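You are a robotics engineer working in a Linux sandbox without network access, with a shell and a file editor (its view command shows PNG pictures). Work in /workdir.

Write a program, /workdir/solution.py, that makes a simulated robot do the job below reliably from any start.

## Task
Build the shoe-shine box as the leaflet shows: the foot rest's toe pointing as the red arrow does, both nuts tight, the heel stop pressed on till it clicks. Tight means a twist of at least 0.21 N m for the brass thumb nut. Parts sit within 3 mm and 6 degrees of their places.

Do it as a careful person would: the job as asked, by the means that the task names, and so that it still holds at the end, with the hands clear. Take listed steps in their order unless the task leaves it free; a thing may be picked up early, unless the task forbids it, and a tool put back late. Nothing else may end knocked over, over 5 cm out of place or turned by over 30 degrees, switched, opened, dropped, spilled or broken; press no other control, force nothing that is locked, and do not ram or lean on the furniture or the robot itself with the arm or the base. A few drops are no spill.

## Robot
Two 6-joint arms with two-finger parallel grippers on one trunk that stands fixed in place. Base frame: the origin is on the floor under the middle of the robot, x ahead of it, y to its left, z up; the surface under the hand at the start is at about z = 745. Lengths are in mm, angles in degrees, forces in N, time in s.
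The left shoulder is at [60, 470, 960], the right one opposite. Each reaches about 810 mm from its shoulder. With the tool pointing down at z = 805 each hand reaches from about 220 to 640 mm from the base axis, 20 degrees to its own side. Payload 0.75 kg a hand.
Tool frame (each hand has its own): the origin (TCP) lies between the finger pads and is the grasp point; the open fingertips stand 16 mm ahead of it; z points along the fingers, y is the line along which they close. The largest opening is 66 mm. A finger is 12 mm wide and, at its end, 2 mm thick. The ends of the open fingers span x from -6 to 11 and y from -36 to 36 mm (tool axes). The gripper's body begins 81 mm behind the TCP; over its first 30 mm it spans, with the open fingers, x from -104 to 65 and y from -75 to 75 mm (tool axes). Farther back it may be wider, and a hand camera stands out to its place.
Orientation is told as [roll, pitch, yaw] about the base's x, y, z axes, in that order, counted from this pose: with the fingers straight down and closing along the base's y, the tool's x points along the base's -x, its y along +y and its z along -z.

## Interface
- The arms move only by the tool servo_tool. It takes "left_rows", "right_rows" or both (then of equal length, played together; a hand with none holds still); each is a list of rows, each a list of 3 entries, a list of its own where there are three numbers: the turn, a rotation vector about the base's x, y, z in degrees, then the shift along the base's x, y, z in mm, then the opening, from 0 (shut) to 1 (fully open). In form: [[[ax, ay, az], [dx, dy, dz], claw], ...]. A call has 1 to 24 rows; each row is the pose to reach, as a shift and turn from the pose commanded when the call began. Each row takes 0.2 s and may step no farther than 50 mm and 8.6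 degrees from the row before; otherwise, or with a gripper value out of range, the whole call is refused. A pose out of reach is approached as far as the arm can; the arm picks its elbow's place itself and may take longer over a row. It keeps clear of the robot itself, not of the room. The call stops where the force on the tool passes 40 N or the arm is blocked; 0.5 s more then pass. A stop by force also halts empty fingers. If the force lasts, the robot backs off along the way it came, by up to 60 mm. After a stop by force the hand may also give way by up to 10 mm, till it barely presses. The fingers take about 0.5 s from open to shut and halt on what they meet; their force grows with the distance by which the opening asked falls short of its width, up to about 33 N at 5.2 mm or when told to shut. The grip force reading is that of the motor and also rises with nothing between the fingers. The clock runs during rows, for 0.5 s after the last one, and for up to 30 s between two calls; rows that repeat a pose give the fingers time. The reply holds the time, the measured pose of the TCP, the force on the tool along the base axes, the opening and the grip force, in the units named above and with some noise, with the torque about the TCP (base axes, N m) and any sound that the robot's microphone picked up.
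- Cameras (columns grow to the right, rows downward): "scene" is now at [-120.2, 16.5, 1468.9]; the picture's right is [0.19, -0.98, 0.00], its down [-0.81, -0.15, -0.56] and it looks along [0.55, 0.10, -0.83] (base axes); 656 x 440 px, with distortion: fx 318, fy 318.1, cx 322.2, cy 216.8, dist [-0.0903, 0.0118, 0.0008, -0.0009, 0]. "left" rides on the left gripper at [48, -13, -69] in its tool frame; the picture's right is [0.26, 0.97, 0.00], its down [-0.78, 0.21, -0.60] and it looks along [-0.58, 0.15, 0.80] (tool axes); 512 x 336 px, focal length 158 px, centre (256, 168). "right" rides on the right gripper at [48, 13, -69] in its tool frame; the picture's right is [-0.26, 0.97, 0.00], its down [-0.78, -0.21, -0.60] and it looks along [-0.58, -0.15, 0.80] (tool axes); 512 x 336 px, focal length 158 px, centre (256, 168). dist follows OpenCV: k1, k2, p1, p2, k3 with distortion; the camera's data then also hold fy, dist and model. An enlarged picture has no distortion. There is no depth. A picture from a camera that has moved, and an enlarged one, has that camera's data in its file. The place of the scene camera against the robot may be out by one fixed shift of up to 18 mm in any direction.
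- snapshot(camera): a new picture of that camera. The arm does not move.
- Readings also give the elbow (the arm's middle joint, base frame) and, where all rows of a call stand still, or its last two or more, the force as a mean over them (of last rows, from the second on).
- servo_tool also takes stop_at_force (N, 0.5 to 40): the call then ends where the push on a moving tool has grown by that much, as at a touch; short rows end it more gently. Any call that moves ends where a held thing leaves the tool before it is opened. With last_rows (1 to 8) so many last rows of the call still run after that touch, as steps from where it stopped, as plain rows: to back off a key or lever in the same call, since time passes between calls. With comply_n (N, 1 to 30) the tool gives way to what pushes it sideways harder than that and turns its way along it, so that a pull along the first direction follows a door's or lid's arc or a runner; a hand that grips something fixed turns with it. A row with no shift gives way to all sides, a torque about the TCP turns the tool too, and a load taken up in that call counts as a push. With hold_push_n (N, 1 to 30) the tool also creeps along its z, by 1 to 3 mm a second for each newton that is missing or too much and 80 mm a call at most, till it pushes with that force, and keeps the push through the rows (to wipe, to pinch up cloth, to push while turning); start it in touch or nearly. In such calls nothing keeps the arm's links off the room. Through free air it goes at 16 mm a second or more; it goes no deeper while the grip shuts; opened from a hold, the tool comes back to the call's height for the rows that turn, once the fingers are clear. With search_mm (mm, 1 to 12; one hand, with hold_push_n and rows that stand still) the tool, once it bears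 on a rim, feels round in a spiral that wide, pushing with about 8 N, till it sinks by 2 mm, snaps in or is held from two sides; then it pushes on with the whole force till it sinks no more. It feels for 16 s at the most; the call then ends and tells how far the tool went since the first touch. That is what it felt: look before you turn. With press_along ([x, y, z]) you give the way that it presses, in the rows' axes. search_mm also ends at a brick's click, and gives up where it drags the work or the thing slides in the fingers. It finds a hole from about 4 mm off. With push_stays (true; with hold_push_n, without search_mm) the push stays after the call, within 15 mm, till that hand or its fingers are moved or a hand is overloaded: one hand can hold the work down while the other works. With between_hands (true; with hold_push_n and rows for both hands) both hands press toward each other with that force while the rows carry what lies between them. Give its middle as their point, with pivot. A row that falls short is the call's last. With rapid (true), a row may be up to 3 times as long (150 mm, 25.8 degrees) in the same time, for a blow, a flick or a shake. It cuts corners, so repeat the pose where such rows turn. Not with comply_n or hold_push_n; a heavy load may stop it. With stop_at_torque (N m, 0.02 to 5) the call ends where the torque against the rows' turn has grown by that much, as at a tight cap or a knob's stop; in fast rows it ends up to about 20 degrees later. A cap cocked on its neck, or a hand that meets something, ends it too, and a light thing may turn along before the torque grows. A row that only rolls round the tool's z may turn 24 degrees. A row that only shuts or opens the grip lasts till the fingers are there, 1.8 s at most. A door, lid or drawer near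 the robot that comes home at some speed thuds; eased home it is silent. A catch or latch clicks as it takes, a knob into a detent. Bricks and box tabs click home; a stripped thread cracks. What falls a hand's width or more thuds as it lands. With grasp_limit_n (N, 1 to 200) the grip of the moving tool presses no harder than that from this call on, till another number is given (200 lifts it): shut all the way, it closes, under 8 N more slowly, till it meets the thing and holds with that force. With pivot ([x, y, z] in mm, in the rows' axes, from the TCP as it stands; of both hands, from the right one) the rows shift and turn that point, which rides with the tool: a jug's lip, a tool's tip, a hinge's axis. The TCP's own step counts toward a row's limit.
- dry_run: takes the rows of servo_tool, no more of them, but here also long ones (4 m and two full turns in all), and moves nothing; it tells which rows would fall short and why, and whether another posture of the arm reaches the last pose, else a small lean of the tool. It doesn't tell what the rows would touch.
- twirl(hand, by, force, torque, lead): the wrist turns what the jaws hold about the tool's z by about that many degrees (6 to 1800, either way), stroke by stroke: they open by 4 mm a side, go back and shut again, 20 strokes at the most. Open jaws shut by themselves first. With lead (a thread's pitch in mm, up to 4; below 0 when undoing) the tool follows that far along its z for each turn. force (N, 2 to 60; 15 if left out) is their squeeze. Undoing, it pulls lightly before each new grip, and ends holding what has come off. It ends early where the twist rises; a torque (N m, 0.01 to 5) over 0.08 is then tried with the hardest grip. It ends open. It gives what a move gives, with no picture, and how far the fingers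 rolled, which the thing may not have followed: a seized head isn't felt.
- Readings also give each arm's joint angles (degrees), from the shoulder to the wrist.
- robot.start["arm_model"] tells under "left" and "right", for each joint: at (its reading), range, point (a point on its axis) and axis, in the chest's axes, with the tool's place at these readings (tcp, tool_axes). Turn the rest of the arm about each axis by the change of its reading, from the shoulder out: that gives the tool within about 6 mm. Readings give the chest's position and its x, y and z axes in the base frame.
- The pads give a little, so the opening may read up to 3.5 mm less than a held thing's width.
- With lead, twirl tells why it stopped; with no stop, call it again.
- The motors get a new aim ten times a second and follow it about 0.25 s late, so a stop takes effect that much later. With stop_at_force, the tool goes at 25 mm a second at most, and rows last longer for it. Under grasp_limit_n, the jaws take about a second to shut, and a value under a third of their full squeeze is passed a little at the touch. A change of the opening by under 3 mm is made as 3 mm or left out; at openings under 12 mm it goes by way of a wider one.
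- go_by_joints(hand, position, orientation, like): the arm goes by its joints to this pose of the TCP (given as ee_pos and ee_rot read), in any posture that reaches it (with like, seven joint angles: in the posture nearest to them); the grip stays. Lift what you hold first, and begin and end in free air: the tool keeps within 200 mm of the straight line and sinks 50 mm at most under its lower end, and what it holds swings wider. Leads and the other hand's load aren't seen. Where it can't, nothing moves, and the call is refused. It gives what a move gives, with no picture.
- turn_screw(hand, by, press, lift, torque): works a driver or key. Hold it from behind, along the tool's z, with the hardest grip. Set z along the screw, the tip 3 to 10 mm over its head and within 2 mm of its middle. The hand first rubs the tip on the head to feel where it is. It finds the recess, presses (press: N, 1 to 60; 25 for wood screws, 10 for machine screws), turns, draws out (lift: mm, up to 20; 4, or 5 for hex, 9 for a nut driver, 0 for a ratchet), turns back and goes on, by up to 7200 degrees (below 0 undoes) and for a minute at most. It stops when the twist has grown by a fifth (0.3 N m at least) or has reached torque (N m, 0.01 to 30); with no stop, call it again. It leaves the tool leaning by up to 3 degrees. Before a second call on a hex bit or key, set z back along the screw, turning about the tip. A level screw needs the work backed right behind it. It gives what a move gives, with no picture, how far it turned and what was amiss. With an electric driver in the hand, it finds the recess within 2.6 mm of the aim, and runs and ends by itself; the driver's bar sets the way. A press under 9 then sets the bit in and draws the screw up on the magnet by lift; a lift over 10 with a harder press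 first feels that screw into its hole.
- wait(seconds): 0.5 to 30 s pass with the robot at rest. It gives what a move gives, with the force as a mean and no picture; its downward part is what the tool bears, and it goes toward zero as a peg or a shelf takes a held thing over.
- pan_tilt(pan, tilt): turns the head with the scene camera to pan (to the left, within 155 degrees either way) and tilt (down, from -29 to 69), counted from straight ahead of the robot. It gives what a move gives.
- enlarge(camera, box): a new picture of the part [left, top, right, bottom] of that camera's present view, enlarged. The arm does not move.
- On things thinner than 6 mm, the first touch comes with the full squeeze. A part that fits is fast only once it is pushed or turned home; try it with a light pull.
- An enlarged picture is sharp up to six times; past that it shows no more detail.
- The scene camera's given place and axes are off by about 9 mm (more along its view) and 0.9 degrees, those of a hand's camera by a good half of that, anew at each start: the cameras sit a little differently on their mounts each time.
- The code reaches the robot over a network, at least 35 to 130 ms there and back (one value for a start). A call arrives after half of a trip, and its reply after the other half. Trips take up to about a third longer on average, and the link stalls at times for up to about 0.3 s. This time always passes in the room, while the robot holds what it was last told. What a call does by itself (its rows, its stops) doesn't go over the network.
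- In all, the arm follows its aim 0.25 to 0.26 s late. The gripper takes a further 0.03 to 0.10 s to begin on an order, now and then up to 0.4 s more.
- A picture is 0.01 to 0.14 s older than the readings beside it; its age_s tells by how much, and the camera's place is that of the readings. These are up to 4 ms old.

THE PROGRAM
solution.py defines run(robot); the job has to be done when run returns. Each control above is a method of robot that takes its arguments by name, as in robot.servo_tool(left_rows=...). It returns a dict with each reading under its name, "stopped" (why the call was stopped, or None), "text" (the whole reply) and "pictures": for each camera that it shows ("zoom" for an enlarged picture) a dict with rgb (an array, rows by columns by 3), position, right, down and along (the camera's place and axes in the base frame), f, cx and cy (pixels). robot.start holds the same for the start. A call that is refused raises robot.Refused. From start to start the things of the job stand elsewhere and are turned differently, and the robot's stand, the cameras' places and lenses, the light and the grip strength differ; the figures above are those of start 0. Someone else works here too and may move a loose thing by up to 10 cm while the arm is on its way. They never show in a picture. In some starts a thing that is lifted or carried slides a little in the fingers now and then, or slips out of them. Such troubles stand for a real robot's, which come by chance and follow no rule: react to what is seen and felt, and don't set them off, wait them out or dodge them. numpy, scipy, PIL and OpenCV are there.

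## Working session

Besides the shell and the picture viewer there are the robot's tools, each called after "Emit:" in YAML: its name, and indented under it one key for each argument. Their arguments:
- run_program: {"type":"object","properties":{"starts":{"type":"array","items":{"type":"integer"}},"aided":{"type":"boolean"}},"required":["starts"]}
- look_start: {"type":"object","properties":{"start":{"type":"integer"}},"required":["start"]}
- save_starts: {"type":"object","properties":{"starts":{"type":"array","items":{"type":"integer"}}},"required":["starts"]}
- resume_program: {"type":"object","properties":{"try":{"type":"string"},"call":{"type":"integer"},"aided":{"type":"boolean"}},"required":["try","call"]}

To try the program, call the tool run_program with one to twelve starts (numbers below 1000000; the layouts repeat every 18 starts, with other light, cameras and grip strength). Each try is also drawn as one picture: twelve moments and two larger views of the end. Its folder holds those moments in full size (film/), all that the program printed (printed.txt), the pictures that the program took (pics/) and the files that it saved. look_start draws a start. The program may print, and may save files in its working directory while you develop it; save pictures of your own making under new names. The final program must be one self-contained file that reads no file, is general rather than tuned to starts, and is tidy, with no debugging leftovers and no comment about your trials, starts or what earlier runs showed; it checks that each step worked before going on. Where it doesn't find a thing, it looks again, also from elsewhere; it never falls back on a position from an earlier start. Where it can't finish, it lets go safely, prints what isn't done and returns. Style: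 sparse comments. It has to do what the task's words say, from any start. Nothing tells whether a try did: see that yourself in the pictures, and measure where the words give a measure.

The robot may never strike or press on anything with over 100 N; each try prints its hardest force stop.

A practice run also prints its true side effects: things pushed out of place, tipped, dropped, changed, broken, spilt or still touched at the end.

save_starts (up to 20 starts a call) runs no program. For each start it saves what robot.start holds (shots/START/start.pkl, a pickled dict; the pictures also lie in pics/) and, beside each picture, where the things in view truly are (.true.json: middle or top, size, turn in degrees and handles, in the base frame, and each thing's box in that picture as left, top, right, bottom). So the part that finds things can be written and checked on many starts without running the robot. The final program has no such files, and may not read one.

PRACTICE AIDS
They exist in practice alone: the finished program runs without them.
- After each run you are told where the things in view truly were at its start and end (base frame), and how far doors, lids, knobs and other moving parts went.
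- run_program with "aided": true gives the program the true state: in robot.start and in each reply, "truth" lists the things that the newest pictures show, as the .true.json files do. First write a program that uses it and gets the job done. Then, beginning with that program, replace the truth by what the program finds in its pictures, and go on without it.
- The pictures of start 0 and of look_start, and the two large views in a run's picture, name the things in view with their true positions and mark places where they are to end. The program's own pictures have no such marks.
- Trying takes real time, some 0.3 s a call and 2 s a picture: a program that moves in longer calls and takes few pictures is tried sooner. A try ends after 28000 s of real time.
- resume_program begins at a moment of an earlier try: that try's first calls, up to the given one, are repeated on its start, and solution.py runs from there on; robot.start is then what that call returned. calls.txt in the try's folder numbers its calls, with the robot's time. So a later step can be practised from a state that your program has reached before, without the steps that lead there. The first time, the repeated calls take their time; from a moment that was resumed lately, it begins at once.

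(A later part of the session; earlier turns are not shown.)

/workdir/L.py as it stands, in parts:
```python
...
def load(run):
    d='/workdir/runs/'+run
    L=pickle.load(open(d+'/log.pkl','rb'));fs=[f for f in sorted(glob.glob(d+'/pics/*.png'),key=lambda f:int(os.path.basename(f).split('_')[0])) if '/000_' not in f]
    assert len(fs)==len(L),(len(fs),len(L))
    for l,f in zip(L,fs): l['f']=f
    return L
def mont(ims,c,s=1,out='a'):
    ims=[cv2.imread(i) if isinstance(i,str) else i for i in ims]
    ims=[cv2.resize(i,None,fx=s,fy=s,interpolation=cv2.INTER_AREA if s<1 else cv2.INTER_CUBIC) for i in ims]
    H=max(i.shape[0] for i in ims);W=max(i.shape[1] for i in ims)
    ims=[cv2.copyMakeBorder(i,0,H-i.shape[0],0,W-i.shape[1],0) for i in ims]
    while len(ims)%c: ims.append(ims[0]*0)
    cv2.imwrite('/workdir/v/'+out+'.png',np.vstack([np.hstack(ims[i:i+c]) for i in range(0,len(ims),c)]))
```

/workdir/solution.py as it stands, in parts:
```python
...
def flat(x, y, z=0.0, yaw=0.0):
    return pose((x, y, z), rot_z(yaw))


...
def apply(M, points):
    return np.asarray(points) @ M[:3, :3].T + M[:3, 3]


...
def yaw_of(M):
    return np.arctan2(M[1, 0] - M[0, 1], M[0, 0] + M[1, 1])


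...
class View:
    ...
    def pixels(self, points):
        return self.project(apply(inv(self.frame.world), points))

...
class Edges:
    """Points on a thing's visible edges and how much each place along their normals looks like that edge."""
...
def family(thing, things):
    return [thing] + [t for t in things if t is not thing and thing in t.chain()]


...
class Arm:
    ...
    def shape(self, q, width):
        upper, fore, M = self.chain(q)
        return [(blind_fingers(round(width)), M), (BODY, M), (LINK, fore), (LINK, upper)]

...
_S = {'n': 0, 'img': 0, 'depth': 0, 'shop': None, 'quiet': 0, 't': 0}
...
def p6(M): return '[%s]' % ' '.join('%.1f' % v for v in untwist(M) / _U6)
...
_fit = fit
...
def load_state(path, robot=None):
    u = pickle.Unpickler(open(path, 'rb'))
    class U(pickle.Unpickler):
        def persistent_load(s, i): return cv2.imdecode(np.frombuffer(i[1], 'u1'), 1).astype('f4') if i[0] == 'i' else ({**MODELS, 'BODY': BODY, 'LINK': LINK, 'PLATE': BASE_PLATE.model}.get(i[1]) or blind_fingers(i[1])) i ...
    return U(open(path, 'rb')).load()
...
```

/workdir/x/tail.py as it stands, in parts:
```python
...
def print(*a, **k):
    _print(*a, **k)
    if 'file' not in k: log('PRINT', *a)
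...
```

```bash
cd /workdir && cat src/h_work.py
```

```text
# ---------------------------------------------------------------- handling

IN_HAND = spread((1.5, 0.5, 1.5), (1, 2, 1))


def about(thing, point, sigmas):
    """Covariance, in a held thing's axes, of a doubt that is given in the tool's axes at a point of the tool."""
    M = inv(thing.local)
    R, c = M[:3, :3], apply(M, point)
    J = np.block([[R, np.cross(np.eye(3), c) @ R], [np.zeros((3, 3)), R]])
    return J @ np.diag(sigmas ** 2) @ J.T


def askew(end, a, b):
    """The pose that moves the points `end` and `-end` by a and b."""
    return pose((a + b) / 2, rotmat(np.cross(end, a - b) / (2 * end @ end + 1e-9)))


class Shop(Bench):

    def look_pose(self, arm, G, thing=None):
        """A pose over a grasp from which the camera sees past the fingers, and all of a small thing."""
        obstacles, aim, points = self.obstacles(arm), apply(G, PAD), apply(G, PAD)[None]
        if thing and thing.model.radius < 65:
            aim, points = apply(thing.world, thing.model.centre), outline(thing)
        farther = 30 * (self.looks[thing] // 2 % 3)
        for back, more in sorted(itertools.product((0, 30, 65), (0, 20, 45, 80)), key=sum):
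            for ease in (0, 0.25, 0.5):
                R = rotmat(ease * unit(np.cross(G[:3, 2], -UP)) * acos(-G[2, 2])) @ G[:3, :3]
                M = pose(aim - R @ (24, 0, 62 + back + farther) + more * UP, R)
                q = arm.ik(M, True)
                if q is not None:
                    p = apply(inv(arm.fk(q) @ arm.mount), points)
                    if (HAND_FOCUS * abs(p[:, :2]) < p[:, 2:] * HAND_SIZE / 2).all() and arm.clearance(q, arm.opening, obstacles, None, 13) > 12:
                        return M
        return raised(G, 110)

    def approach(self, arm, thing, grasp):
        """Brings the open fingers over the thing; False if a close look shows that it lies otherwise."""
        arm.opening = grasp.opening
        self.travel(arm, self.look_pose(arm, thing.world @ grasp.pose, thing))
        return self.inspect(arm, thing)

    def reach_down(self, arm, G):
        above = [arm.ik(backed(G, d) @ inv(arm.bias), True) for d in (45, 30, 16)]
        way = above[0] is not None and (arm.route(above[0], self.obstacles(arm)) or arm.sweep(arm.q, above[0], 20))
        self.follow(arm, way and way + above[1:])
        self.settle(arm, backed(G, 16), within=2.5)
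        self.straight(arm, G, 6)
        self.settle(arm, G, within=2)

    def back_off(self, *arms):
        paths = {arm: [arm.q] for arm in arms}
        for arm, distance in itertools.product(arms, (1, 8, 18, 30, 45)):
            q = arm.ik(backed(arm.fk(arm.q), distance), True)
            paths[arm].append(paths[arm][-1] if q is None else q)
        self.send({arm: arm.aims(path[1:]) for arm, path in paths.items()})

    def pick(self, arm, thing, grasp):
        self.reach_down(arm, thing.world @ grasp.pose)
        self.grip(arm, 0)
        if not grasp.width - 5 - 5 * (not grasp.fine) * (grasp.width > 28) < arm.width < grasp.width + 4:
            self.grip(arm, grasp.opening)
            self.back_off(arm)
            raise Setback("the fingers missed the %s" % thing.kind)
        self.relax(arm)
        self.hold(arm, thing, grasp)
        height = 30 if thing.kind in WALLS else 20
        self.follow(arm, [arm.ik(raised(arm.fk(arm.q), h), True) for h in np.r_[1, 4:height:6, height]], False)
        self.check_hold(arm)

    def hold(self, arm, thing, grasp):
        """The fingers square and centre what they take."""
        arm.held, arm.held_width, arm.grasp, arm.origin, arm.tries = thing, arm.width, grasp, (thing.parent, thing.local), 0
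        thing.attach(arm.tool)
        self.looks[thing] = 0
        if grasp.fine:
            miss = untwist(pose(-PAD) @ thing.local @ grasp.pose @ pose(PAD)) * [1, 0, 1, 0, 1, 0]
            thing.local = pose(PAD) @ twist(miss) @ pose(-PAD) @ inv(grasp.pose)

    def check_hold(self, arm):
        thing = arm.held
        if not arm.gripping:
            raise Setback("the %s slipped out" % thing.kind)
        view, before = self.hand_view(arm, outline(thing, 8)), thing.local
        for scale, reach in ((1, 12), (3, 36), (6, 60)):
            doubt = IN_HAND * [scale, 1, scale, 1, scale, 1] if arm.grasp.fine else IN_HAND * scale
            edges, _ = fit([(view, thing)], {thing: about(thing, PAD, doubt)}, self.present(), reach)
            if edges[0].share() > 0.5:
                return
            thing.local = before

    def let_go(self, arm, parent=None):
        self.relax(arm)
        arm.held.attach(parent)
        arm.held = None
        self.grip(arm, arm.held_width + arm.grasp.opening - arm.grasp.width)
        self.back_off(arm)

    def put(self, arm, M):
        """Sets the held thing down at this pose."""
        thing = arm.held
        self.travel(arm, raised(M, 14) @ inv(thing.local))
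        self.check_hold(arm)
        self.straight(arm, raised(M, 5) @ inv(thing.local), 6)
        self.straight(arm, raised(M, -5) @ inv(thing.local), 2.5, False)
        self.let_go(arm)
        thing.local = rest_on(thing.kind, levelled(thing.world[:3, :3]), *apply(thing.world, thing.model.centre)[:2])

    def rake(self, thing, stroke):
        arm = stroke.arm
        if self.approach(arm, thing, stroke.grasp):
            self.reach_down(arm, thing.world @ stroke.grasp.pose)
            self.straight(arm, thing.world @ stroke.target, 6, False)
            self.back_off(arm)
            self.lost.append(thing)
            self.resurvey()

    def recover(self):
        """Frees the hands after a setback and finds out anew where things are."""
        for arm in self.arms:
            thing = arm.held
            if thing:
                self.grip(arm, 0)
            if thing and not arm.gripping:
                self.let_go(arm)
                fell_at, (thing.parent, thing.local) = thing.world, arm.origin
                if norm(fell_at[:3, 3] - thing.world[:3, 3]) > 60:
                    thing.parent, thing.local = None, fell_at
                    self.lost.append(thing)
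        self.resurvey()

    def stand_by(self, arm, busy):
        """Sets the idle hand where its camera sees the box from the side, clear of the other arm's posture `busy`."""
        centre, things = apply(self.floor.world, (0, 0, 110)), self.present() + self.other(arm).solids(busy)
        for distance, pitch, swing in ((470, 62, -14), (420, 58, -14), (360, 52, -14), (300, 45, -25), (300, 45, -50), (280, 40, 0)):
            M = self.overlook(arm, centre, distance, pitch, swing * arm.side, 0, 2)
            q = arm.ik(M)
            if q is not None and arm.strain(q) < 4 and arm.clearance(q, 66, things, None, 56) > 55:
                if abs(q - arm.q).max() > 4 * DEG:
                    self.travel(arm, M)
                    self.relax(arm)
                return
        self.park(arm)

    def work_views(self, arm, thing, M):
        """Pictures from all three cameras of where a part meets its mates."""
        model, things = thing.model, self.present()
        zone = np.vstack([apply(M, box(*zip(model.low - 22, np.minimum(model.high, (999, 999, 40)) + 12), 0)[0]), around(M[:3, 3], 60, -30)])
        views = [self.hand_view(arm, np.vstack([zone, outline(thing, 5)])), self.hand_view(self.other(arm), zone),
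                 self.scene_view(self.scene_picture(zone), Frame(self.head.world))]
        still = [t for t in family(self.floor, things) if t is not thing]
        for view, frame in ((views[1], self.other(arm).tool), (views[2], views[2].frame)):
            fit([(view, t) for t in still], {frame: spread(2, 0.25)}, things, 24, (5,))
        return views

    def align(self, arm, goal):
        """Looks at the held part and the box together; returns how high the part's higher end is above its goal."""
        thing, floor = arm.held, self.floor
        views = self.work_views(arm, thing, floor.world @ goal)
        self.sight(arm, views, [thing, floor], {thing: about(thing, PAD, IN_HAND), floor: loose(floor, 2, 0.7, 0.05, 0.02)}, 16)
        return self.height(thing, goal)

    def misses(self, thing, goal, points):
        return apply(inv(self.floor.world @ goal) @ thing.world, points) - points

    def height(self, thing, goal):
        return self.misses(thing, goal, thing.model.body * [1, 1, 0])[:, 2].max()

    def holding_at(self, arm, M):
        """The tool pose that holds the part at a pose in the floor's frame."""
        return self.floor.world @ M @ inv(arm.held.local)

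    def thread_in(self, arm, M, gate):
        """Lowers the held part past a gate, one end after the other, trying round the place where it is seen."""
        goal, trim, pushes = raised(M, gate.height), np.zeros(3), 0
        for attempt in range(14):
            ends = self.misses(arm.held, goal, np.array([gate.end, -gate.end]))
            if ends[:, 2].max() < -2.2:
                return
            k = ends[:, 2].argmin()
            low, high, end = ends[k], ends[1 - k], gate.end * (1 - 2 * k)
            along, lead = unit(end), min(0.11 * norm(end), 8) * (gate.give > 0)
            if attempt:
                trim = np.clip(trim - 0.4 * (high - aimed) * [1, 1, 0] - 0.4 * trim, -2.5, 2.5)
            aimed = trim + rot_z(2.4 * attempt)[:, 0] * min(0.5 * attempt ** 0.5, 1.6)
            sideways, push = aimed - along * (aimed @ along), along * gate.give * min(1 + 0.4 * pushes, 2.2)
            if low[2] < -1.8:
                pushes += 1
                keys = [(5, push - 4.5 * UP, push + sideways + 4 * UP), (14, push - 6 * UP, push + sideways - 6 * UP)]
            elif lead:
                back = sideways - along * gate.give
                keys = [(4, back + 4 * UP, back + (4 + lead) * UP), (11, back - 4 * UP, back + (lead - 4) * UP),
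                        (3, push - 4.5 * UP, push + sideways + 2 * UP), (10, push - 6 * UP, push + sideways - 6 * UP)]
            else:
                keys = [(4, aimed + 4 * UP, aimed + 4 * UP), (15, aimed - 6 * UP, aimed - 6 * UP)]
            way = [np.array([low, high])]
            for rows, *key in keys + [(5, *keys[-1][1:])]:
                way += list(np.linspace(way[-1], key, rows + 1)[1:])
            self.shake(arm, [self.holding_at(arm, goal @ askew(end, *pair)) for pair in way[1:]], 1 + 0.06 * attempt)
            self.align(arm, goal)
        if self.height(arm.held, goal) > -2:
            raise Setback("the %s doesn't go in" % arm.held.kind)

    def seat(self, arm, M):
        self.straight(arm, self.holding_at(arm, raised(M, -3)), 4, False)
        height = self.align(arm, M)
        for deeper in (3, 5, 6):
            if height < 1.8:
                break
            heights = np.r_[np.linspace(max(height - 4, -3), -deeper, 10), [-deeper] * 6]
            self.shake(arm, [self.holding_at(arm, raised(M, h)) for h in heights])
            before, height = height, self.align(arm, M)
            if height > before - 0.3:
                break

    def insert(self, arm, step, M):
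        thing, floor, top = arm.held, self.floor, step.gates[0].height
        hover = self.holding_at(arm, step.aside @ raised(M, top + HOVER))
        self.stand_by(self.other(arm), arm.ik(hover, True))
        self.travel(arm, hover)
        self.check_hold(arm)
        self.align(arm, raised(M, top))
        if step.aside[0, 3]:
            self.straight(arm, self.holding_at(arm, raised(M, top + 7)), 3)
        self.checkpoint((step, M))
        if thing.kind == "nut":
            return self.tighten(arm, step, M)
        if thing.kind == "heel stop":
            return self.press_heel(arm, step, M)
        for gate in step.gates:
            if self.height(thing, M) > gate.height + 16:
                self.straight(arm, self.holding_at(arm, raised(M, gate.height + 6)), 4, False)
                self.align(arm, raised(M, gate.height))
            self.thread_in(arm, M, gate)
        self.seat(arm, M)
        self.let_go(arm, floor)
        self.verify(arm, thing, step, M)

    def tighten(self, arm, step, M):
        nut, goal = arm.held, raised(M, 10)
        self.shake(arm, [self.holding_at(arm, raised(goal, h)) for h in np.r_[6, 4, np.linspace(3, -5, 16), [-5] * 5]])
        self.align(arm, goal)
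        for _ in range(2):
            self.take(self.robot.twirl(hand=arm.name, by=1080, force=15, torque=0.3, lead=1.5))
            print(self.reply["text"].split("\n")[-1])
            self.align(arm, goal)
        nut.attach(self.floor)
        arm.held, arm.opening = None, arm.width
        self.reset(arm, arm.ik(raised(arm.fk(arm.q), 40), True))
        self.verify(arm, nut, step, M)
        step.part = nut

    def press_heel(self, arm, step, M):
        heel, goal = arm.held, raised(M, 9)
        self.shake(arm, [self.holding_at(arm, raised(goal, h)) for h in np.r_[6, 4, np.linspace(3, -6, 16), [-6] * 5]])
        self.align(arm, goal)
        for h in (-3, -8, -13):
            self.straight(arm, self.holding_at(arm, raised(M, h)), 1.5, False)
            if self.align(arm, M) < 1:
                break
        self.let_go(arm, self.floor)
        self.verify(arm, heel, step, M)
        step.part = heel

    def checkpoint(self, extra=None):
        pass

    def verify(self, arm, thing, step, M):
        """Ticks the step off if the part is seen in its place."""
        floor = self.floor
        views = self.work_views(arm, thing, floor.world @ M)
        for again in range(1 + (thing.kind == "post")):
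            if again:
                self.turn_post(thing, views)
            shares = self.sight(arm, views, [floor], {thing: spread(2.5, 2.5), floor: loose(floor, 2, 0.7, 0.05, 0.02)}, 16)
        miss = inv(M) @ thing.local
        turn = acos(miss[2, 2]) if thing.kind in ROUND else norm(rotvec(miss[:3, :3]))
        if shares[thing] > 0.25 and norm(apply(miss, thing.model.centre) - thing.model.centre) < 2.7 and turn < 5.5 * DEG:
            step.part, thing.local = thing, M

    def carry(self, poses, holds):
        """Both hands lift the floor by its rods and take it through the poses."""
        floor, holds = self.floor, dict(zip(self.arms, holds))
        for arm, hold in holds.items():
            arm.opening = 26
            self.travel(arm, self.look_pose(arm, rod_grasp(arm, floor.world, *hold)), arm is self.arms[0])
            self.watch_floor(arm, hold[0], 2, 0.7, 16)
            self.reach_down(arm, rod_grasp(arm, floor.world, *hold))
        poses = [floor.world] + poses[1:]
        way = [raised(poses[0], h) for h in (1, 5, 10, 15)]
        for A, B in zip(poses, poses[1:]):
            n = int(shift_between(A, B, floor.model) / 14) + 1
            way += [raised(blend(A, B, (k + 1) / n), 15) for k in range(n)]
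        paths = {arm: [arm.ik(rod_grasp(arm, M, *hold) @ inv(arm.bias), True) for M in way] for arm, hold in holds.items()}
        try:
            for arm in self.arms:
                arm.opening = 0
            self.send({arm: [arm.aim] * 3 for arm in self.arms})
            if not all(1.5 < arm.width < 9 and all(q is not None for q in paths[arm]) for arm in self.arms):
                raise Setback("the hands can't carry the box")
            for part in (slice(4), slice(4, None)):
                self.send({arm: arm.aims(path[part]) for arm, path in paths.items()})
        finally:
            k = np.argmin(sum(norm(np.array([arm.q + 9 if q is None else q for q in path]) - arm.q, axis=1) for arm, path in paths.items()))
            floor.local = raised(way[k], TABLE_Z - way[k][2, 3])
            heights = np.linspace(way[k][2, 3] - TABLE_Z, -1, 6)
            self.send({arm: arm.aims([arm.ik(rod_grasp(arm, raised(floor.world, h), *hold) @ inv(arm.bias), True) for h in heights])
                       for arm, hold in holds.items()})
            for arm in self.arms:
                arm.opening = 26
            self.send({arm: [arm.aim_for(arm.q, 0)] * 3 for arm in self.arms})
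            self.back_off(*self.arms)
        for arm, hold in holds.items():
            self.watch_floor(arm, hold[0], 5, 2, 25)

    def watch_floor(self, arm, end, shift, turn, reach):
        floor = self.floor
        view = self.hand_view(arm, around(apply(floor.world, (70 * end, 0, 21)), 105, 110))
        if self.sight(arm, [view], [floor], {floor: loose(floor, shift, turn, 0.05, 0.02)}, reach)[floor] < 0.35:
            raise Setback("the box is not where it was")
```

```bash
cd /workdir && cat src/i_job.py; cat x/tail.py; cat mk.sh
```

```text
# ---------------------------------------------------------------- the job

SITES = {side: flat(302, 110 * side, TABLE_Z, np.pi / 2) for side in SIGNS}


class Job(Shop):

    def __init__(self, robot):
        super().__init__(robot)
        self.steps, self.site = leaflet_steps(), None

    def open_steps(self, kind=None):
        """What is left of the leaflet's first unfinished step, or of the step for this kind."""
        groups = ([step for step in group if step.part is None and kind in (None, step.kind)] for group in self.steps)
        return next((group for group in groups if group), [])

    def staging(self, thing, moves, keep_off=()):
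        steps = self.open_steps(thing.kind)
        site = SITES[steps[0].side] @ HALF_TURNS[int(yaw_of(self.floor.world) < 0)]
        floor = self.floor.world if self.site == steps[0].side else site
        keep_off = list(keep_off) + [M for side, M in SITES.items() if side < (self.site or 2)]
        return staged_move(self.arms, moves, thing, floor, steps, self.present(), self.table, keep_off)

    def shift(self, thing, move):
        """Makes a planned move: to a place in the box or to a spot on the table."""
        if move.arm.held or self.approach(move.arm, thing, move.grasp):
            if not move.arm.held:
                self.pick(move.arm, thing, move.grasp)
            if isinstance(move.target, tuple):
                self.insert(move.arm, *move.target)
            else:
                self.put(move.arm, move.target)

    def bring_floor(self, worker):
        if stretch(worker, self.floor.world) > 550:
            plan = floor_move(self.arms, worker, self.floor, self.present())
            if plan is None:
                raise Setback("the box can't be brought within reach")
            legs, in_way = plan
            for thing in in_way:
                move = self.staging(thing, picks(self.arms, thing, self.present()), [M for poses, _ in legs for M in poses[::2]])
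                if move:
                    return self.shift(thing, move)
            for poses, holds in legs:
                self.carry(poses, holds)
            if in_way:
                self.resurvey()
        self.site = worker.side

    def place_one(self, steps):
        """Fits the handiest part, or first brings it to a better place."""
        things, floor, fitted = self.present(), self.floor.world, [step.part for group in self.steps for step in group]
        parts = [t for t in things if t.kind == steps[0].kind and t not in fitted]
        if not parts:
            raise Setback("a %s is not to be found" % steps[0].kind)
        parts = [t for t in parts if t.parent is self.floor] or parts
        options = {t: picks(self.arms, t, things) for t in parts}
        direct = [(m, t) for t in parts for m in [direct_move(options[t], t, floor, steps, things)] if m]
        move, thing = min(direct, key=lambda o: o[0].cost, default=(None, None))
        if steps[0].kind not in WALLS and (move is None or move.cost > 1.5):
            for t in [thing] if move else sorted(parts, key=lambda t: options[t][0].cost if options[t] else np.inf):
                staged = self.staging(t, options[t])
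                if staged and (move is None or staged.cost + 0.3 < move.cost):
                    return self.shift(t, staged)
        if move:
            return self.shift(thing, move)
        for thing in parts:
            stroke = rake_move(self.arms, thing, things)
            if stroke:
                return self.rake(thing, stroke)
        raise Setback("a %s can't be taken" % steps[0].kind)

    def go_on_with(self, arm):
        """Plans anew for a part that is still in the hand."""
        thing = arm.held
        moves = [Move(0, arm, arm.grasp._replace(pose=inv(thing.local), cost=0), None)]
        steps = self.open_steps()
        move = thing.kind == steps[0].kind and self.site == steps[0].side and direct_move(moves, thing, self.floor.world, steps, self.present())
        if thing.kind not in WALLS and (not move or arm.tries > 1):
            move = self.staging(thing, moves)
        if not move:
            raise Setback("there is no place for the %s" % thing.kind)
        arm.tries += 1
        self.shift(thing, move)

    def advance(self):
        steps = self.open_steps()
        for arm in self.arms:
            if arm.held:
                return self.go_on_with(arm)
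        if self.site != steps[0].side:
            return self.bring_floor(self.arms[steps[0].side < 0])
        self.place_one(steps)

    def build(self):
        if not self.things:
            self.prepare()
        setbacks, trouble = 0, False
        for _ in range(120):
            if not self.open_steps() or setbacks > 6:
                break
            try:
                if trouble:
                    self.recover()
                    trouble = False
                self.checkpoint()
                self.advance()
            except Setback as setback:
                print("Setback:", setback)
                setbacks, trouble = setbacks + 1, True


def run(robot):
    Job(robot).build()


# ======== DEV TAIL
import os, pickle, time, traceback, sys
np.set_printoptions(precision=2, suppress=True, linewidth=200)
DUMP = True
_U6 = np.array([1, 1, 1, DEG, DEG, DEG])
_S = {'n': 0, 'img': 0, 'depth': 0, 'shop': None, 'quiet': 0, 't': 0}
def log(*a):
    with open('log.txt', 'a') as f: print('%4d' % _S['n'], ' ' * _S['depth'], *a, file=f)
def p6(M): return '[%s]' % ' '.join('%.1f' % v for v in untwist(M) / _U6)
def pf(M): return '(%.1f %.1f %.1f y%.1f t%.1f)' % (*M[:3, 3], yaw_of(M) / DEG, acos(abs(M[2, 2])) / DEG)
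class _Robot:
    def __init__(s, r): s.r, s.start, s.Refused = r, r.start, r.Refused
    def __getattr__(s, k):
        f = getattr(s.r, k)
        def g(*a, **kw):
            _S['n'] += 1
            rep = f(*a, **kw)
            with open('replies.txt', 'a') as o: print(_S['n'], k, {x: y for x, y in kw.items() if 'rows' not in x}, rep.get('text'), file=o)
            if rep.get('stopped'): log('STOPPED', k, rep['stopped'])
            for line in (rep.get('text') or '').split('\n'):
                if any(w in line.lower() for w in ('sound', 'heard', 'click', 'thud')): log('SOUND', line[:150])
            _S['t'] = rep.get('time', _S['t'])
            return rep
        return g
def _draw(v, es):
    o = (255 * (np.clip(v.rgb[:, :, ::-1], 0, 255) / 255) ** .7).astype('u1').copy()
    for e in es:
        if e.view is v and e.count:
            for u, k in zip(e.uv, (e.weight * np.exp(-.5 * (e.offset / 1.3) ** 2)).max(1)):
                cv2.circle(o, tuple(np.round(u * 16).astype(int)), 6, (0, 255, 0) if k > .3 else (0, 0, 255), -1, cv2.LINE_8, 4)
    return o
_fit = fit
def fit(pairs, free, things=(), reach=None, rounds=(6, 4)):
    before = {f: f.local for f in free}
    if DUMP and not _S['quiet'] and len(free) > 1:
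        os.makedirs('dump', exist_ok=True); _P(open('dump/%03d.pkl' % (_S['img'] + 1), 'wb')).dump((pairs, free, list(things), reach))
    es, cov = _fit(pairs, free, things, reach, rounds)
    if not _S['quiet']:
        _S['img'] += 1; os.makedirs('ov', exist_ok=True)
        views = list(dict.fromkeys(v for v, _ in pairs))
        for k, v in enumerate(views): cv2.imwrite('ov/%03d_%d.jpg' % (_S['img'], k), _draw(v, es), [1, 88])
        sh = {}
        for e in es: sh.setdefault(e.thing, []).append(e)
        log('fit#%d' % _S['img'], ' '.join('%s:%.2f/%d' % ((t.kind or 'x')[:4], sum(e.support() for e in x) / max(sum(e.count for e in x), 1), sum(e.count for e in x)) for t, x in list(sh.items()) if sum(e.count for e in x) > 30),
            '|', ' '.join('%s%s' % ((f.kind or 'T')[:4], p6(inv(before[f]) @ f.local)) for f in list(free)[:3]))
    return es, cov
def _hush(f):
    def g(*a, **k):
        _S['quiet'] += 1
        try: return f(*a, **k)
        finally: _S['quiet'] -= 1
    return g
locate = _hush(locate); Bench.refit_post = _hush(Bench.refit_post)
def _short(x):
    if isinstance(x, Arm): return x.name[0].upper()
    if isinstance(x, Frame): return '%s%s' % (x.kind, pf(x.world))
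    if isinstance(x, Grasp): return 'g' + pf(x.pose)
    if isinstance(x, Step): return x.kind
    if isinstance(x, np.ndarray) and x.shape == (4, 4): return pf(x)
    if isinstance(x, (bool, np.bool_, str, int, type(None))): return str(x)
    if isinstance(x, float): return '%.2f' % x
    return '.'
def _wrap(cls, name):
    f = getattr(cls, name)
    def g(self, *a, **k):
        log(name, *map(_short, a), 't%.0f c%.0f' % (_S['t'], time.process_time())); _S['depth'] += 1
        try:
            r = f(self, *a, **k)
            if isinstance(r, (bool, np.bool_, float)): log('->', _short(r))
            return r
        finally: _S['depth'] -= 1
    setattr(cls, name, g)
for _n in 'calibrate_mounts first_survey calibrate_joints inspect approach pick put insert verify carry bring_floor let_go thread_in seat tighten press_heel recover search resurvey rake go_on_with park'.split():
    if hasattr(Job, _n): _wrap(Job, _n)
_print = print
def print(*a, **k):
    _print(*a, **k)
    if 'file' not in k: log('PRINT', *a)
_straight = Rig.straight
def _straight2(self, arm, M, *a, **k):
    _straight(self, arm, M, *a, **k)
    W = arm.tool.world; P = np.eye(4) if arm.held is None else arm.held.local
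    log('  mv', 'miss', (W @ P)[:3, 3] - (M @ P)[:3, 3], rotvec(W[:3, :3] @ M[:3, :3].T) / DEG, 'F', arm.force, 'w', arm.width)
Rig.straight = _straight2
_send = Rig.send
def _send2(self, aims, **k):
    d = {a.name: dict(n=_S['n'] + 1, aim0=a.aim.copy(), r0=a.reading.copy(), track=np.array(t), slack=a.slack.copy(), play=a.play.copy(), off=a.offsets.copy(), held=a.held and a.held.kind, opening=a.opening, k=k) for a, t in aims.items()}
    try: _send(self, aims, **k)
    finally:
        for a in aims: d[a.name].update(r1=a.reading.copy(), F=a.force, w=a.width)
        with open('moves.pkl', 'ab') as f: pickle.dump(d, f)
Rig.send = _send2
_align = Shop.align
def _align2(self, arm, goal, *a, **k):
    r = _align(self, arm, goal, *a, **k); log('  off', p6(inv(goal) @ inv(self.floor.world) @ arm.held.world)); return r
Shop.align = _align2
_verify = Job.verify
def _verify2(self, arm, thing, step, M):
    sight = self.sight
    def spy(*a, **k):
        r = sight(*a, **k); C = pose(thing.model.centre); log('  PLACED', thing.kind, p6(inv(M @ C) @ thing.local @ C), '%.2f' % r[thing]); return r
    self.sight = spy
    try: _verify(self, arm, thing, step, M)
    finally: del self.sight
    if step.part is None: log('  NOT ACCEPTED')
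Job.verify = _verify2
class _P(pickle.Pickler):
    def persistent_id(s, o):
        if isinstance(o, Model): return ('m', ([k for k, m in {**MODELS, 'BODY': BODY, 'LINK': LINK, 'PLATE': BASE_PLATE.model}.items() if m is o] or [round(2 * o.solids[1][:, 1].min())])[0])
        if isinstance(o, np.ndarray) and o.ndim == 3 and o.size > 1e5: return ('i', cv2.imencode('.jpg', o.round().astype('u1'), [1, 98, cv2.IMWRITE_JPEG_SAMPLING_FACTOR, cv2.IMWRITE_JPEG_SAMPLING_FACTOR_444])[1].tobytes())
        if o is EYE: return ('c', 'EYE')
        if isinstance(o, _Robot): return ('r', 0)
        if isinstance(o, type) and globals().get(o.__name__) is o and o.__name__ in ('View', 'Frame', 'Arm', 'Job', 'Grasp', 'Step', 'Move', 'Gate'): return ('c', o.__name__)
    def reducer_override(s, o):
        if type(o) in (View, Frame, Arm, Job, Step): return object.__new__, (type(o),), o.__dict__
        if type(o) in (Grasp, Gate, Move): return type(o), tuple(o)
        return NotImplemented
def load_state(path, robot=None):
    u = pickle.Unpickler(open(path, 'rb'))
    class U(pickle.Unpickler):
        def persistent_load(s, i): return cv2.imdecode(np.frombuffer(i[1], 'u1'), 1).astype('f4') if i[0] == 'i' else ({**MODELS, 'BODY': BODY, 'LINK': LINK, 'PLATE': BASE_PLATE.model}.get(i[1]) or blind_fingers(i[1])) if i[0] == 'm' else robot if i[0] == 'r' else globals()[i[1]]
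    return U(open(path, 'rb')).load()
def _checkpoint(self, extra=None):
    os.makedirs('ck', exist_ok=True); rep = self.reply; self.reply = {k: v for k, v in rep.items() if k != 'pictures'}
    _P(open('ck/%d.pkl' % _S['n'], 'wb')).dump((self, _S['n'], extra or _S.get('extra'))); self.reply = rep; log('CK')
Shop.checkpoint = _checkpoint
def run(robot):
    r = _Robot(robot); _S['t'] = 0
    try:
        if RESUME:
            shop, _S['n'], extra = load_state(RESUME, r)
            if 'left_ee_pos' in robot.start: shop.take(robot.start)
            _S['shop'] = shop
            if 'experiment' in globals(): return experiment(shop, extra)
        else: shop = _S['shop'] = Job(r)
        shop.build()
    except Exception as e:
        log(traceback.format_exc()); print('EXC', repr(e))
    _print('placed', sum(s.part is not None for g in _S['shop'].steps for s in g), 'of 18')
    log('END t%.0f c%.0f' % (_S['t'], time.process_time()))
#!/bin/bash
# mk.sh [checkpoint [experiment file]]
cd /workdir; { cat src/*.py; if [ -n "$1" ]; then echo "RESUME='/workdir/$1'"; else echo RESUME=None; fi; cat x/tail.py; [ -n "$2" ] && cat $2; } > solution.py; python3 -c "import solution"
```

```bash
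cd /workdir && ls runs | tail -12; cat t33.py; for r in runs/018_start*; do echo $r; grep -B1 "PLACED" $r/log.txt | grep -v '^--' | cut -c1-170 | grep -A1 fit | grep -v '^--' | awk '{ if ($0 ~ /fit#/) printf "%s ", $2; else print }' | grep -v post; done
```

```text
016_start14
016_start2
016_start4
017_start0
017_start14
017_start2
017_start4
018_start0
018_start14
018_start4
018_start5
018_start8
from solution import *
import solution as S, glob, time
S._S['quiet']=1
class B(Bench):
    def __init__(s,things): s.things,s.lost=things,[]
for run in ('017_start14','017_start2','017_start4','017_start0'):
  for f in sorted(glob.glob('runs/%s/dump/*.pkl'%run)):
    pairs,free,things,reach=load_state(f)
    if len(pairs)==1 and pairs[0][1].kind=='post' and pairs[0][1].parent is None:
        v,t=pairs[0]; b=B(things); s0=Edges(v,t,things,4).share(); p0=pf(t.world); t0=time.time()
        r=int(min(10 * v.f / norm(v.frame.world[:3, 3] - apply(t.world, t.model.centre)), 50))
        b.refit_post(t,v,r)
        print(f[5:],p0,'%.2f'%s0,'->',pf(t.world),'%.2f'%Edges(v,t,things,4).share(),'%.2f'%colour_share(v,t,things)[0],'%.1fs'%(time.time()-t0))
runs/018_start0
fit#146  239      PLACED side wall [-0.5 -0.3 -0.6 -1.5 -0.3 0.2] 0.51
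fit#166  267      PLACED side wall [-0.6 -0.3 -0.1 -1.6 -0.2 0.2] 0.55
fit#182  297      PLACED end wall [-0.4 -1.4 -2.4 -3.1 -0.7 0.2] 0.47
fit#202  326      PLACED end wall [-0.5 -0.2 -2.6 -1.5 -0.4 0.0] 0.46
fit#223  360      PLACED end wall [-1.4 8.7 -1.7 11.9 0.4 0.6] 0.41
fit#264  418      PLACED end wall [-10.0 -12.9 2.8 -2.3 1.8 3.2] 0.14
fit#284  449      PLACED end wall [3.8 -2.4 1.6 4.3 -1.7 -0.7] 0.16
fit#356  531      PLACED end wall [1.4 0.2 4.7 -4.3 -1.2 0.8] 0.13
fit#385  574      PLACED end wall [0.3 1.1 2.0 0.0 0.2 0.6] 0.05
runs/018_start14
fit#189  374      PLACED side wall [0.2 0.6 -0.6 2.3 0.0 -0.0] 0.48
fit#215  412      PLACED side wall [0.2 0.0 0.3 1.4 -0.3 -0.1] 0.53
fit#235  443      PLACED end wall [3.5 -0.2 -2.9 0.8 0.5 0.1] 0.47
fit#255  473      PLACED end wall [2.9 -0.5 -2.5 0.4 0.5 0.1] 0.47
fit#275  502      PLACED end wall [0.2 -0.1 -3.0 0.5 1.4 0.2] 0.50
fit#295  531      PLACED end wall [-1.8 0.1 -2.6 1.3 0.2 -0.1] 0.49
fit#315  560      PLACED end wall [1.3 -0.2 -2.6 0.9 0.9 0.1] 0.49
fit#335  589      PLACED end wall [-1.0 0.0 -3.0 0.8 0.5 0.0] 0.49
fit#355  619      PLACED end wall [1.7 2.3 -2.6 4.2 0.5 0.0] 0.49
fit#375  648      PLACED end wall [1.4 -0.2 -2.7 0.9 0.9 0.2] 0.48
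fit#395  677      PLACED end wall [-1.1 2.3 -2.2 4.6 0.1 -0.0] 0.50
fit#415  706      PLACED end wall [-1.4 2.8 -2.3 4.1 0.2 -0.3] 0.50
fit#438  739      PLACED end wall [-1.8 -0.1 -2.0 1.3 -0.1 -0.2] 0.50
fit#458  771      PLACED end wall [-1.4 -7.2 -2.5 -9.9 0.4 0.3] 0.43
fit#487  815      PLACED end wall [-0.5 0.9 -6.2 2.6 0.0 0.0] 0.13
fit#510  851      PLACED end wall [4.3 4.5 -3.6 5.4 0.5 -0.1] 0.38
fit#538  893      PLACED end wall [-6.7 -8.9 -2.1 -11.3 0.1 0.1] 0.44
fit#561  927      PLACED end wall [-1.1 -8.8 -2.0 -11.7 -0.3 0.5] 0.42
fit#587  966      PLACED end wall [-1.0 -10.1 -0.7 -15.4 -0.1 0.3] 0.39
runs/018_start4
fit#153  261      PLACED side wall [0.7 -0.0 -0.4 -1.3 -0.4 0.2] 0.52
fit#173  289      PLACED side wall [0.9 -0.4 -0.6 -1.7 -0.7 0.5] 0.51
fit#189  320      PLACED end wall [-3.2 -2.6 -2.0 -4.9 -0.4 0.2] 0.48
fit#210  353      PLACED end wall [-2.0 -0.2 -2.6 -1.3 -0.7 0.1] 0.51
fit#229  386      PLACED end wall [-2.7 -0.3 -2.7 -1.6 -0.8 0.2] 0.51
fit#247  415      PLACED end wall [-2.8 -2.8 -2.3 -5.3 -0.3 0.0] 0.49
fit#268  448      PLACED end wall [-2.1 -0.2 -2.3 -1.4 -0.9 0.2] 0.51
fit#284  477      PLACED end wall [-3.0 -0.1 -2.4 -1.4 -0.6 0.1] 0.51
fit#300  506      PLACED end wall [-5.1 -0.1 -2.7 -1.2 -1.0 0.3] 0.52
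fit#318  535      PLACED end wall [-2.1 -0.3 -2.5 -1.6 -0.9 0.3] 0.53
fit#336  564      PLACED end wall [-2.2 -2.8 -2.3 -5.1 -0.4 0.0] 0.50
fit#360  601      PLACED end wall [8.0 1.0 2.0 -0.5 -5.4 0.6] 0.26
fit#380  632      PLACED end wall [-0.1 0.7 -2.0 3.2 0.3 0.4] 0.49
fit#398  664      PLACED end wall [-0.1 -9.4 -1.3 -13.8 0.7 -0.4] 0.42
fit#433  714      PLACED end wall [8.2 6.9 1.8 -0.3 -0.0 0.6] 0.17
runs/018_start5
fit#134  239      PLACED side wall [-0.8 0.0 -0.3 -1.3 -0.3 0.1] 0.48
fit#159  275      PLACED side wall [-0.5 -0.1 -0.2 -1.6 -0.2 0.2] 0.65
fit#179  307      PLACED end wall [-4.1 -2.9 -2.4 -4.8 -0.1 0.1] 0.49
fit#199  336      PLACED end wall [-1.3 -2.3 -2.4 -4.4 -0.2 -0.0] 0.50
runs/018_start8
fit#142  257      PLACED side wall [1.3 -1.8 -0.4 -5.0 0.1 -0.1] 0.40
fit#162  285      PLACED side wall [-0.3 -0.6 -0.4 -1.8 -0.1 0.2] 0.61
fit#182  314      PLACED end wall [-1.6 -1.7 -1.8 -3.9 -0.2 0.0] 0.38
fit#202  343      PLACED end wall [-0.8 -0.3 -2.0 -1.7 -0.5 0.2] 0.41
fit#230  394      PLACED end wall [-5.2 -5.0 -2.1 -7.7 -0.7 -0.3] 0.30
fit#250  425      PLACED end wall [-0.5 2.8 -2.7 4.1 1.3 -0.0] 0.30
fit#273  462      PLACED end wall [0.3 0.5 -2.9 0.6 1.9 -0.0] 0.37
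fit#291  496      PLACED end wall [0.6 -7.6 -1.4 -12.2 -0.4 0.5] 0.29
fit#311  527      PLACED end wall [-2.3 4.3 -3.2 4.5 1.2 -0.7] 0.35
fit#350  582      PLACED end wall [0.9 0.6 -2.8 0.6 1.8 -0.1] 0.34
fit#374  624      PLACED end wall [3.1 -8.4 -2.0 -11.7 0.2 -0.0] 0.35
fit#420  682      PLACED end wall [-0.3 9.5 -1.5 13.0 -0.1 -0.2] 0.36
fit#463  745       PLACED end wall [-10.0 -7.2 -5.2 -0.3 5.1 0.7] 0.11
```

```bash
cd /workdir && cat L.py | head -40; python3 -c "
import L,cv2
ims=[cv2.imread('runs/018_start0/ov/202_%d.jpg'%k) for k in range(3)]
print([i.shape for i in ims])
L.mont(ims,2,1.3)
"
```

```text
import pickle,glob,cv2,numpy as np,os
def load(run):
    d='/workdir/runs/'+run
    L=pickle.load(open(d+'/log.pkl','rb'));fs=[f for f in sorted(glob.glob(d+'/pics/*.png'),key=lambda f:int(os.path.basename(f).split('_')[0])) if '/000_' not in f]
    assert len(fs)==len(L),(len(fs),len(L))
    for l,f in zip(L,fs): l['f']=f
    return L
def mont(ims,c,s=1,out='a'):
    ims=[cv2.imread(i) if isinstance(i,str) else i for i in ims]
    ims=[cv2.resize(i,None,fx=s,fy=s,interpolation=cv2.INTER_AREA if s<1 else cv2.INTER_CUBIC) for i in ims]
    H=max(i.shape[0] for i in ims);W=max(i.shape[1] for i in ims)
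    ims=[cv2.copyMakeBorder(i,0,H-i.shape[0],0,W-i.shape[1],0) for i in ims]
    while len(ims)%c: ims.append(ims[0]*0)
    cv2.imwrite('/workdir/v/'+out+'.png',np.vstack([np.hstack(ims[i:i+c]) for i in range(0,len(ims),c)]))
[(336, 512, 3), (336, 512, 3), (444, 656, 3)]
```

View /workdir/v/a.png

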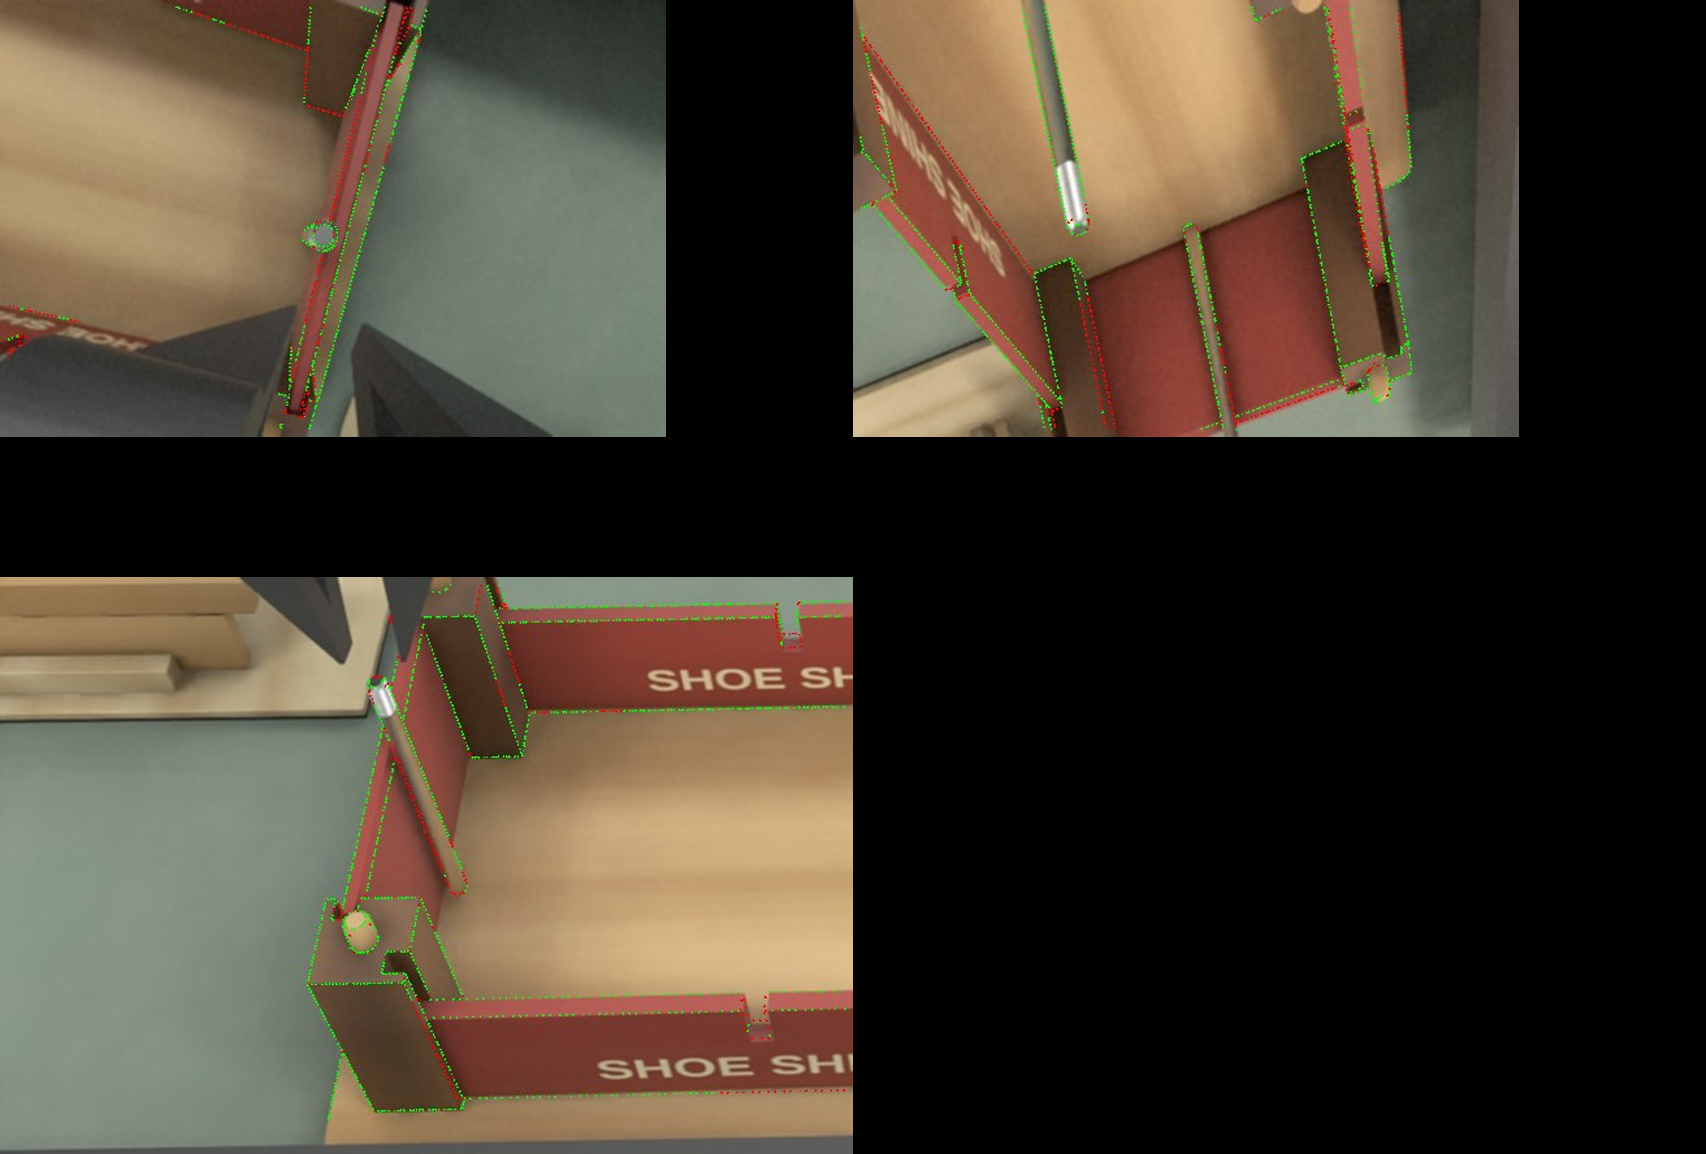

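```bash
cd /workdir && python3 -c "
import json,glob
f=sorted(glob.glob('shots/0/pics/*scene*.true.json'))[0]
d=json.load(open(f))
for t in (d if isinstance(d,list) else d.get('things',d)): print({k:v for k,v in t.items() if k!='box'})
" | cut -c1-260
```

```text
{'name': 'shine box floor', 'centre': [450.0, 6.0, 817.0], 'size': [280.0, 190.0, 143.0], 'yaw': 5.0, 'tilt': 0, 'foot_top_z': [745.0, 888.0]}
{'name': 'grooved corner post', 'centre': [634.0, 198.0, 800.0], 'size': [28.0, 28.0, 110.0], 'yaw': -123.0, 'tilt': 0, 'foot_top_z': [745.0, 855.0]}
{'name': 'grooved corner post', 'centre': [731.0, 453.0, 800.0], 'size': [28.0, 28.0, 110.0], 'yaw': -158.0, 'tilt': 0, 'foot_top_z': [745.0, 855.0]}
{'name': 'grooved corner post', 'centre': [424.0, 205.0, 800.0], 'size': [28.0, 28.0, 110.0], 'yaw': -22.0, 'tilt': 0, 'foot_top_z': [745.0, 855.0]}
{'name': 'grooved corner post', 'centre': [529.0, 477.0, 806.0], 'size': [28.0, 28.0, 110.0], 'yaw': 8.0, 'tilt': 0, 'foot_top_z': [751.0, 861.0]}
{'name': 'notched side wall', 'centre': [451.0, 390.0, 778.0], 'size': [209.0, 6.0, 55.0], 'yaw': -90.0, 'tilt': 0, 'foot_top_z': [751.0, 806.0]}
{'name': 'tall end wall', 'centre': [545.0, 390.0, 792.0], 'size': [117.0, 6.0, 83.0], 'yaw': -90.0, 'tilt': 0, 'foot_top_z': [751.0, 834.0]}
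{'name': 'notched side wall', 'centre': [498.0, 390.0, 778.0], 'size': [209.0, 6.0, 55.0], 'yaw': -90.0, 'tilt': 0, 'foot_top_z': [751.0, 806.0]}
{'name': 'tall end wall', 'centre': [592.0, 390.0, 792.0], 'size': [117.0, 6.0, 83.0], 'yaw': -90.0, 'tilt': 0, 'foot_top_z': [751.0, 834.0]}
{'name': 'eared divider', 'centre': [404.0, 390.0, 778.0], 'size': [163.0, 6.0, 55.0], 'yaw': -90.0, 'tilt': 0, 'foot_top_z': [751.0, 806.0]}
{'name': 'cross rail', 'centre': [637.0, -339.0, 752.0], 'size': [28.0, 160.0, 14.0], 'yaw': 96.0, 'tilt': 0, 'foot_top_z': [745.0, 759.0]}
{'name': 'turned pillar', 'centre': [390.0, -298.0, 767.0], 'size': [28.0, 28.0, 45.0], 'yaw': -83.0, 'tilt': 0, 'foot_top_z': [745.0, 790.0]}
{'name': 'cross rail', 'centre': [513.0, -398.0, 752.0], 'size': [28.0, 160.0, 14.0], 'yaw': -87.0, 'tilt': 0, 'foot_top_z': [745.0, 759.0]}
{'name': 'turned pillar', 'centre': [475.0, -336.0, 767.0], 'size': [28.0, 28.0, 45.0], 'yaw': 180.0, 'tilt': 0, 'foot_top_z': [745.0, 790.0]}
{'name': 'long bridge bar', 'centre': [463.0, -159.0, 757.0], 'size': [256.0, 40.0, 25.0], 'yaw': -3.0, 'tilt': 0, 'foot_top_z': [745.0, 770.0]}
{'name': 'sole-shaped foot rest', 'centre': [708.0, -248.0, 756.0], 'size': [195.0, 59.0, 22.0], 'yaw': -175.0, 'tilt': 0, 'foot_top_z': [745.0, 767.0]}
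```

```bash
cd /workdir && export OMP_NUM_THREADS=1 OPENBLAS_NUM_THREADS=1 && ./mk.sh && cat > t34.py <<'E'
from solution import *
import solution as S, L
S._S['quiet']=1
ims=[]
for f in ('runs/018_start0/dump/202.pkl','runs/018_start14/dump/275.pkl'):
    pairs,free,things,reach=load_state(f)
    w=[t for t in free if t.kind=='end wall'][0]
    print('start',p6(w.local))
    es,_=S._fit(pairs,free,things,reach)
    print('fit',p6(w.local))
    M=flat(119.5*np.sign(w.local[0,3]),0,21,np.pi/2*np.sign(yaw_of(w.local))); w.local=M
    views=list(dict.fromkeys(v for v,_ in pairs))
    for v in views[1:]:
        o=(255 * (np.clip(v.rgb[:, :, ::-1], 0, 255) / 255) ** .7).astype('u1')
        o=cv2.resize(o,None,fx=3,fy=3,interpolation=cv2.INTER_CUBIC)
        for t in family(w.parent,things):
            e=Edges(v,t,things,4)
            if e.count:
                for u in e.uv: cv2.circle(o,tuple(np.round((u*3+1)*16).astype(int)),12,(0,255,255) if t is w else (255,255,0),-1,cv2.LINE_8,4)
        c=(v.pixels(apply(w.world,[(0,0,50)]))[0]*3).astype(int); x=np.clip(c[0]-400,0,o.shape[1]-800); y=np.clip(c[1]-400,0,o.shape[0]-800)
        ims.append(o[y:y+800,x:x+800])
L.mont(ims,2,1)
E
python3 t34.py
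```

```text
start [119.5 -2.7 20.0 -1.2 0.9 89.7]
fit [120.9 -0.1 18.4 -0.8 -1.7 90.1]
start [-121.1 -0.3 18.6 -0.6 1.1 90.6]
fit [-119.7 -0.8 18.0 -0.8 1.5 90.2]
```

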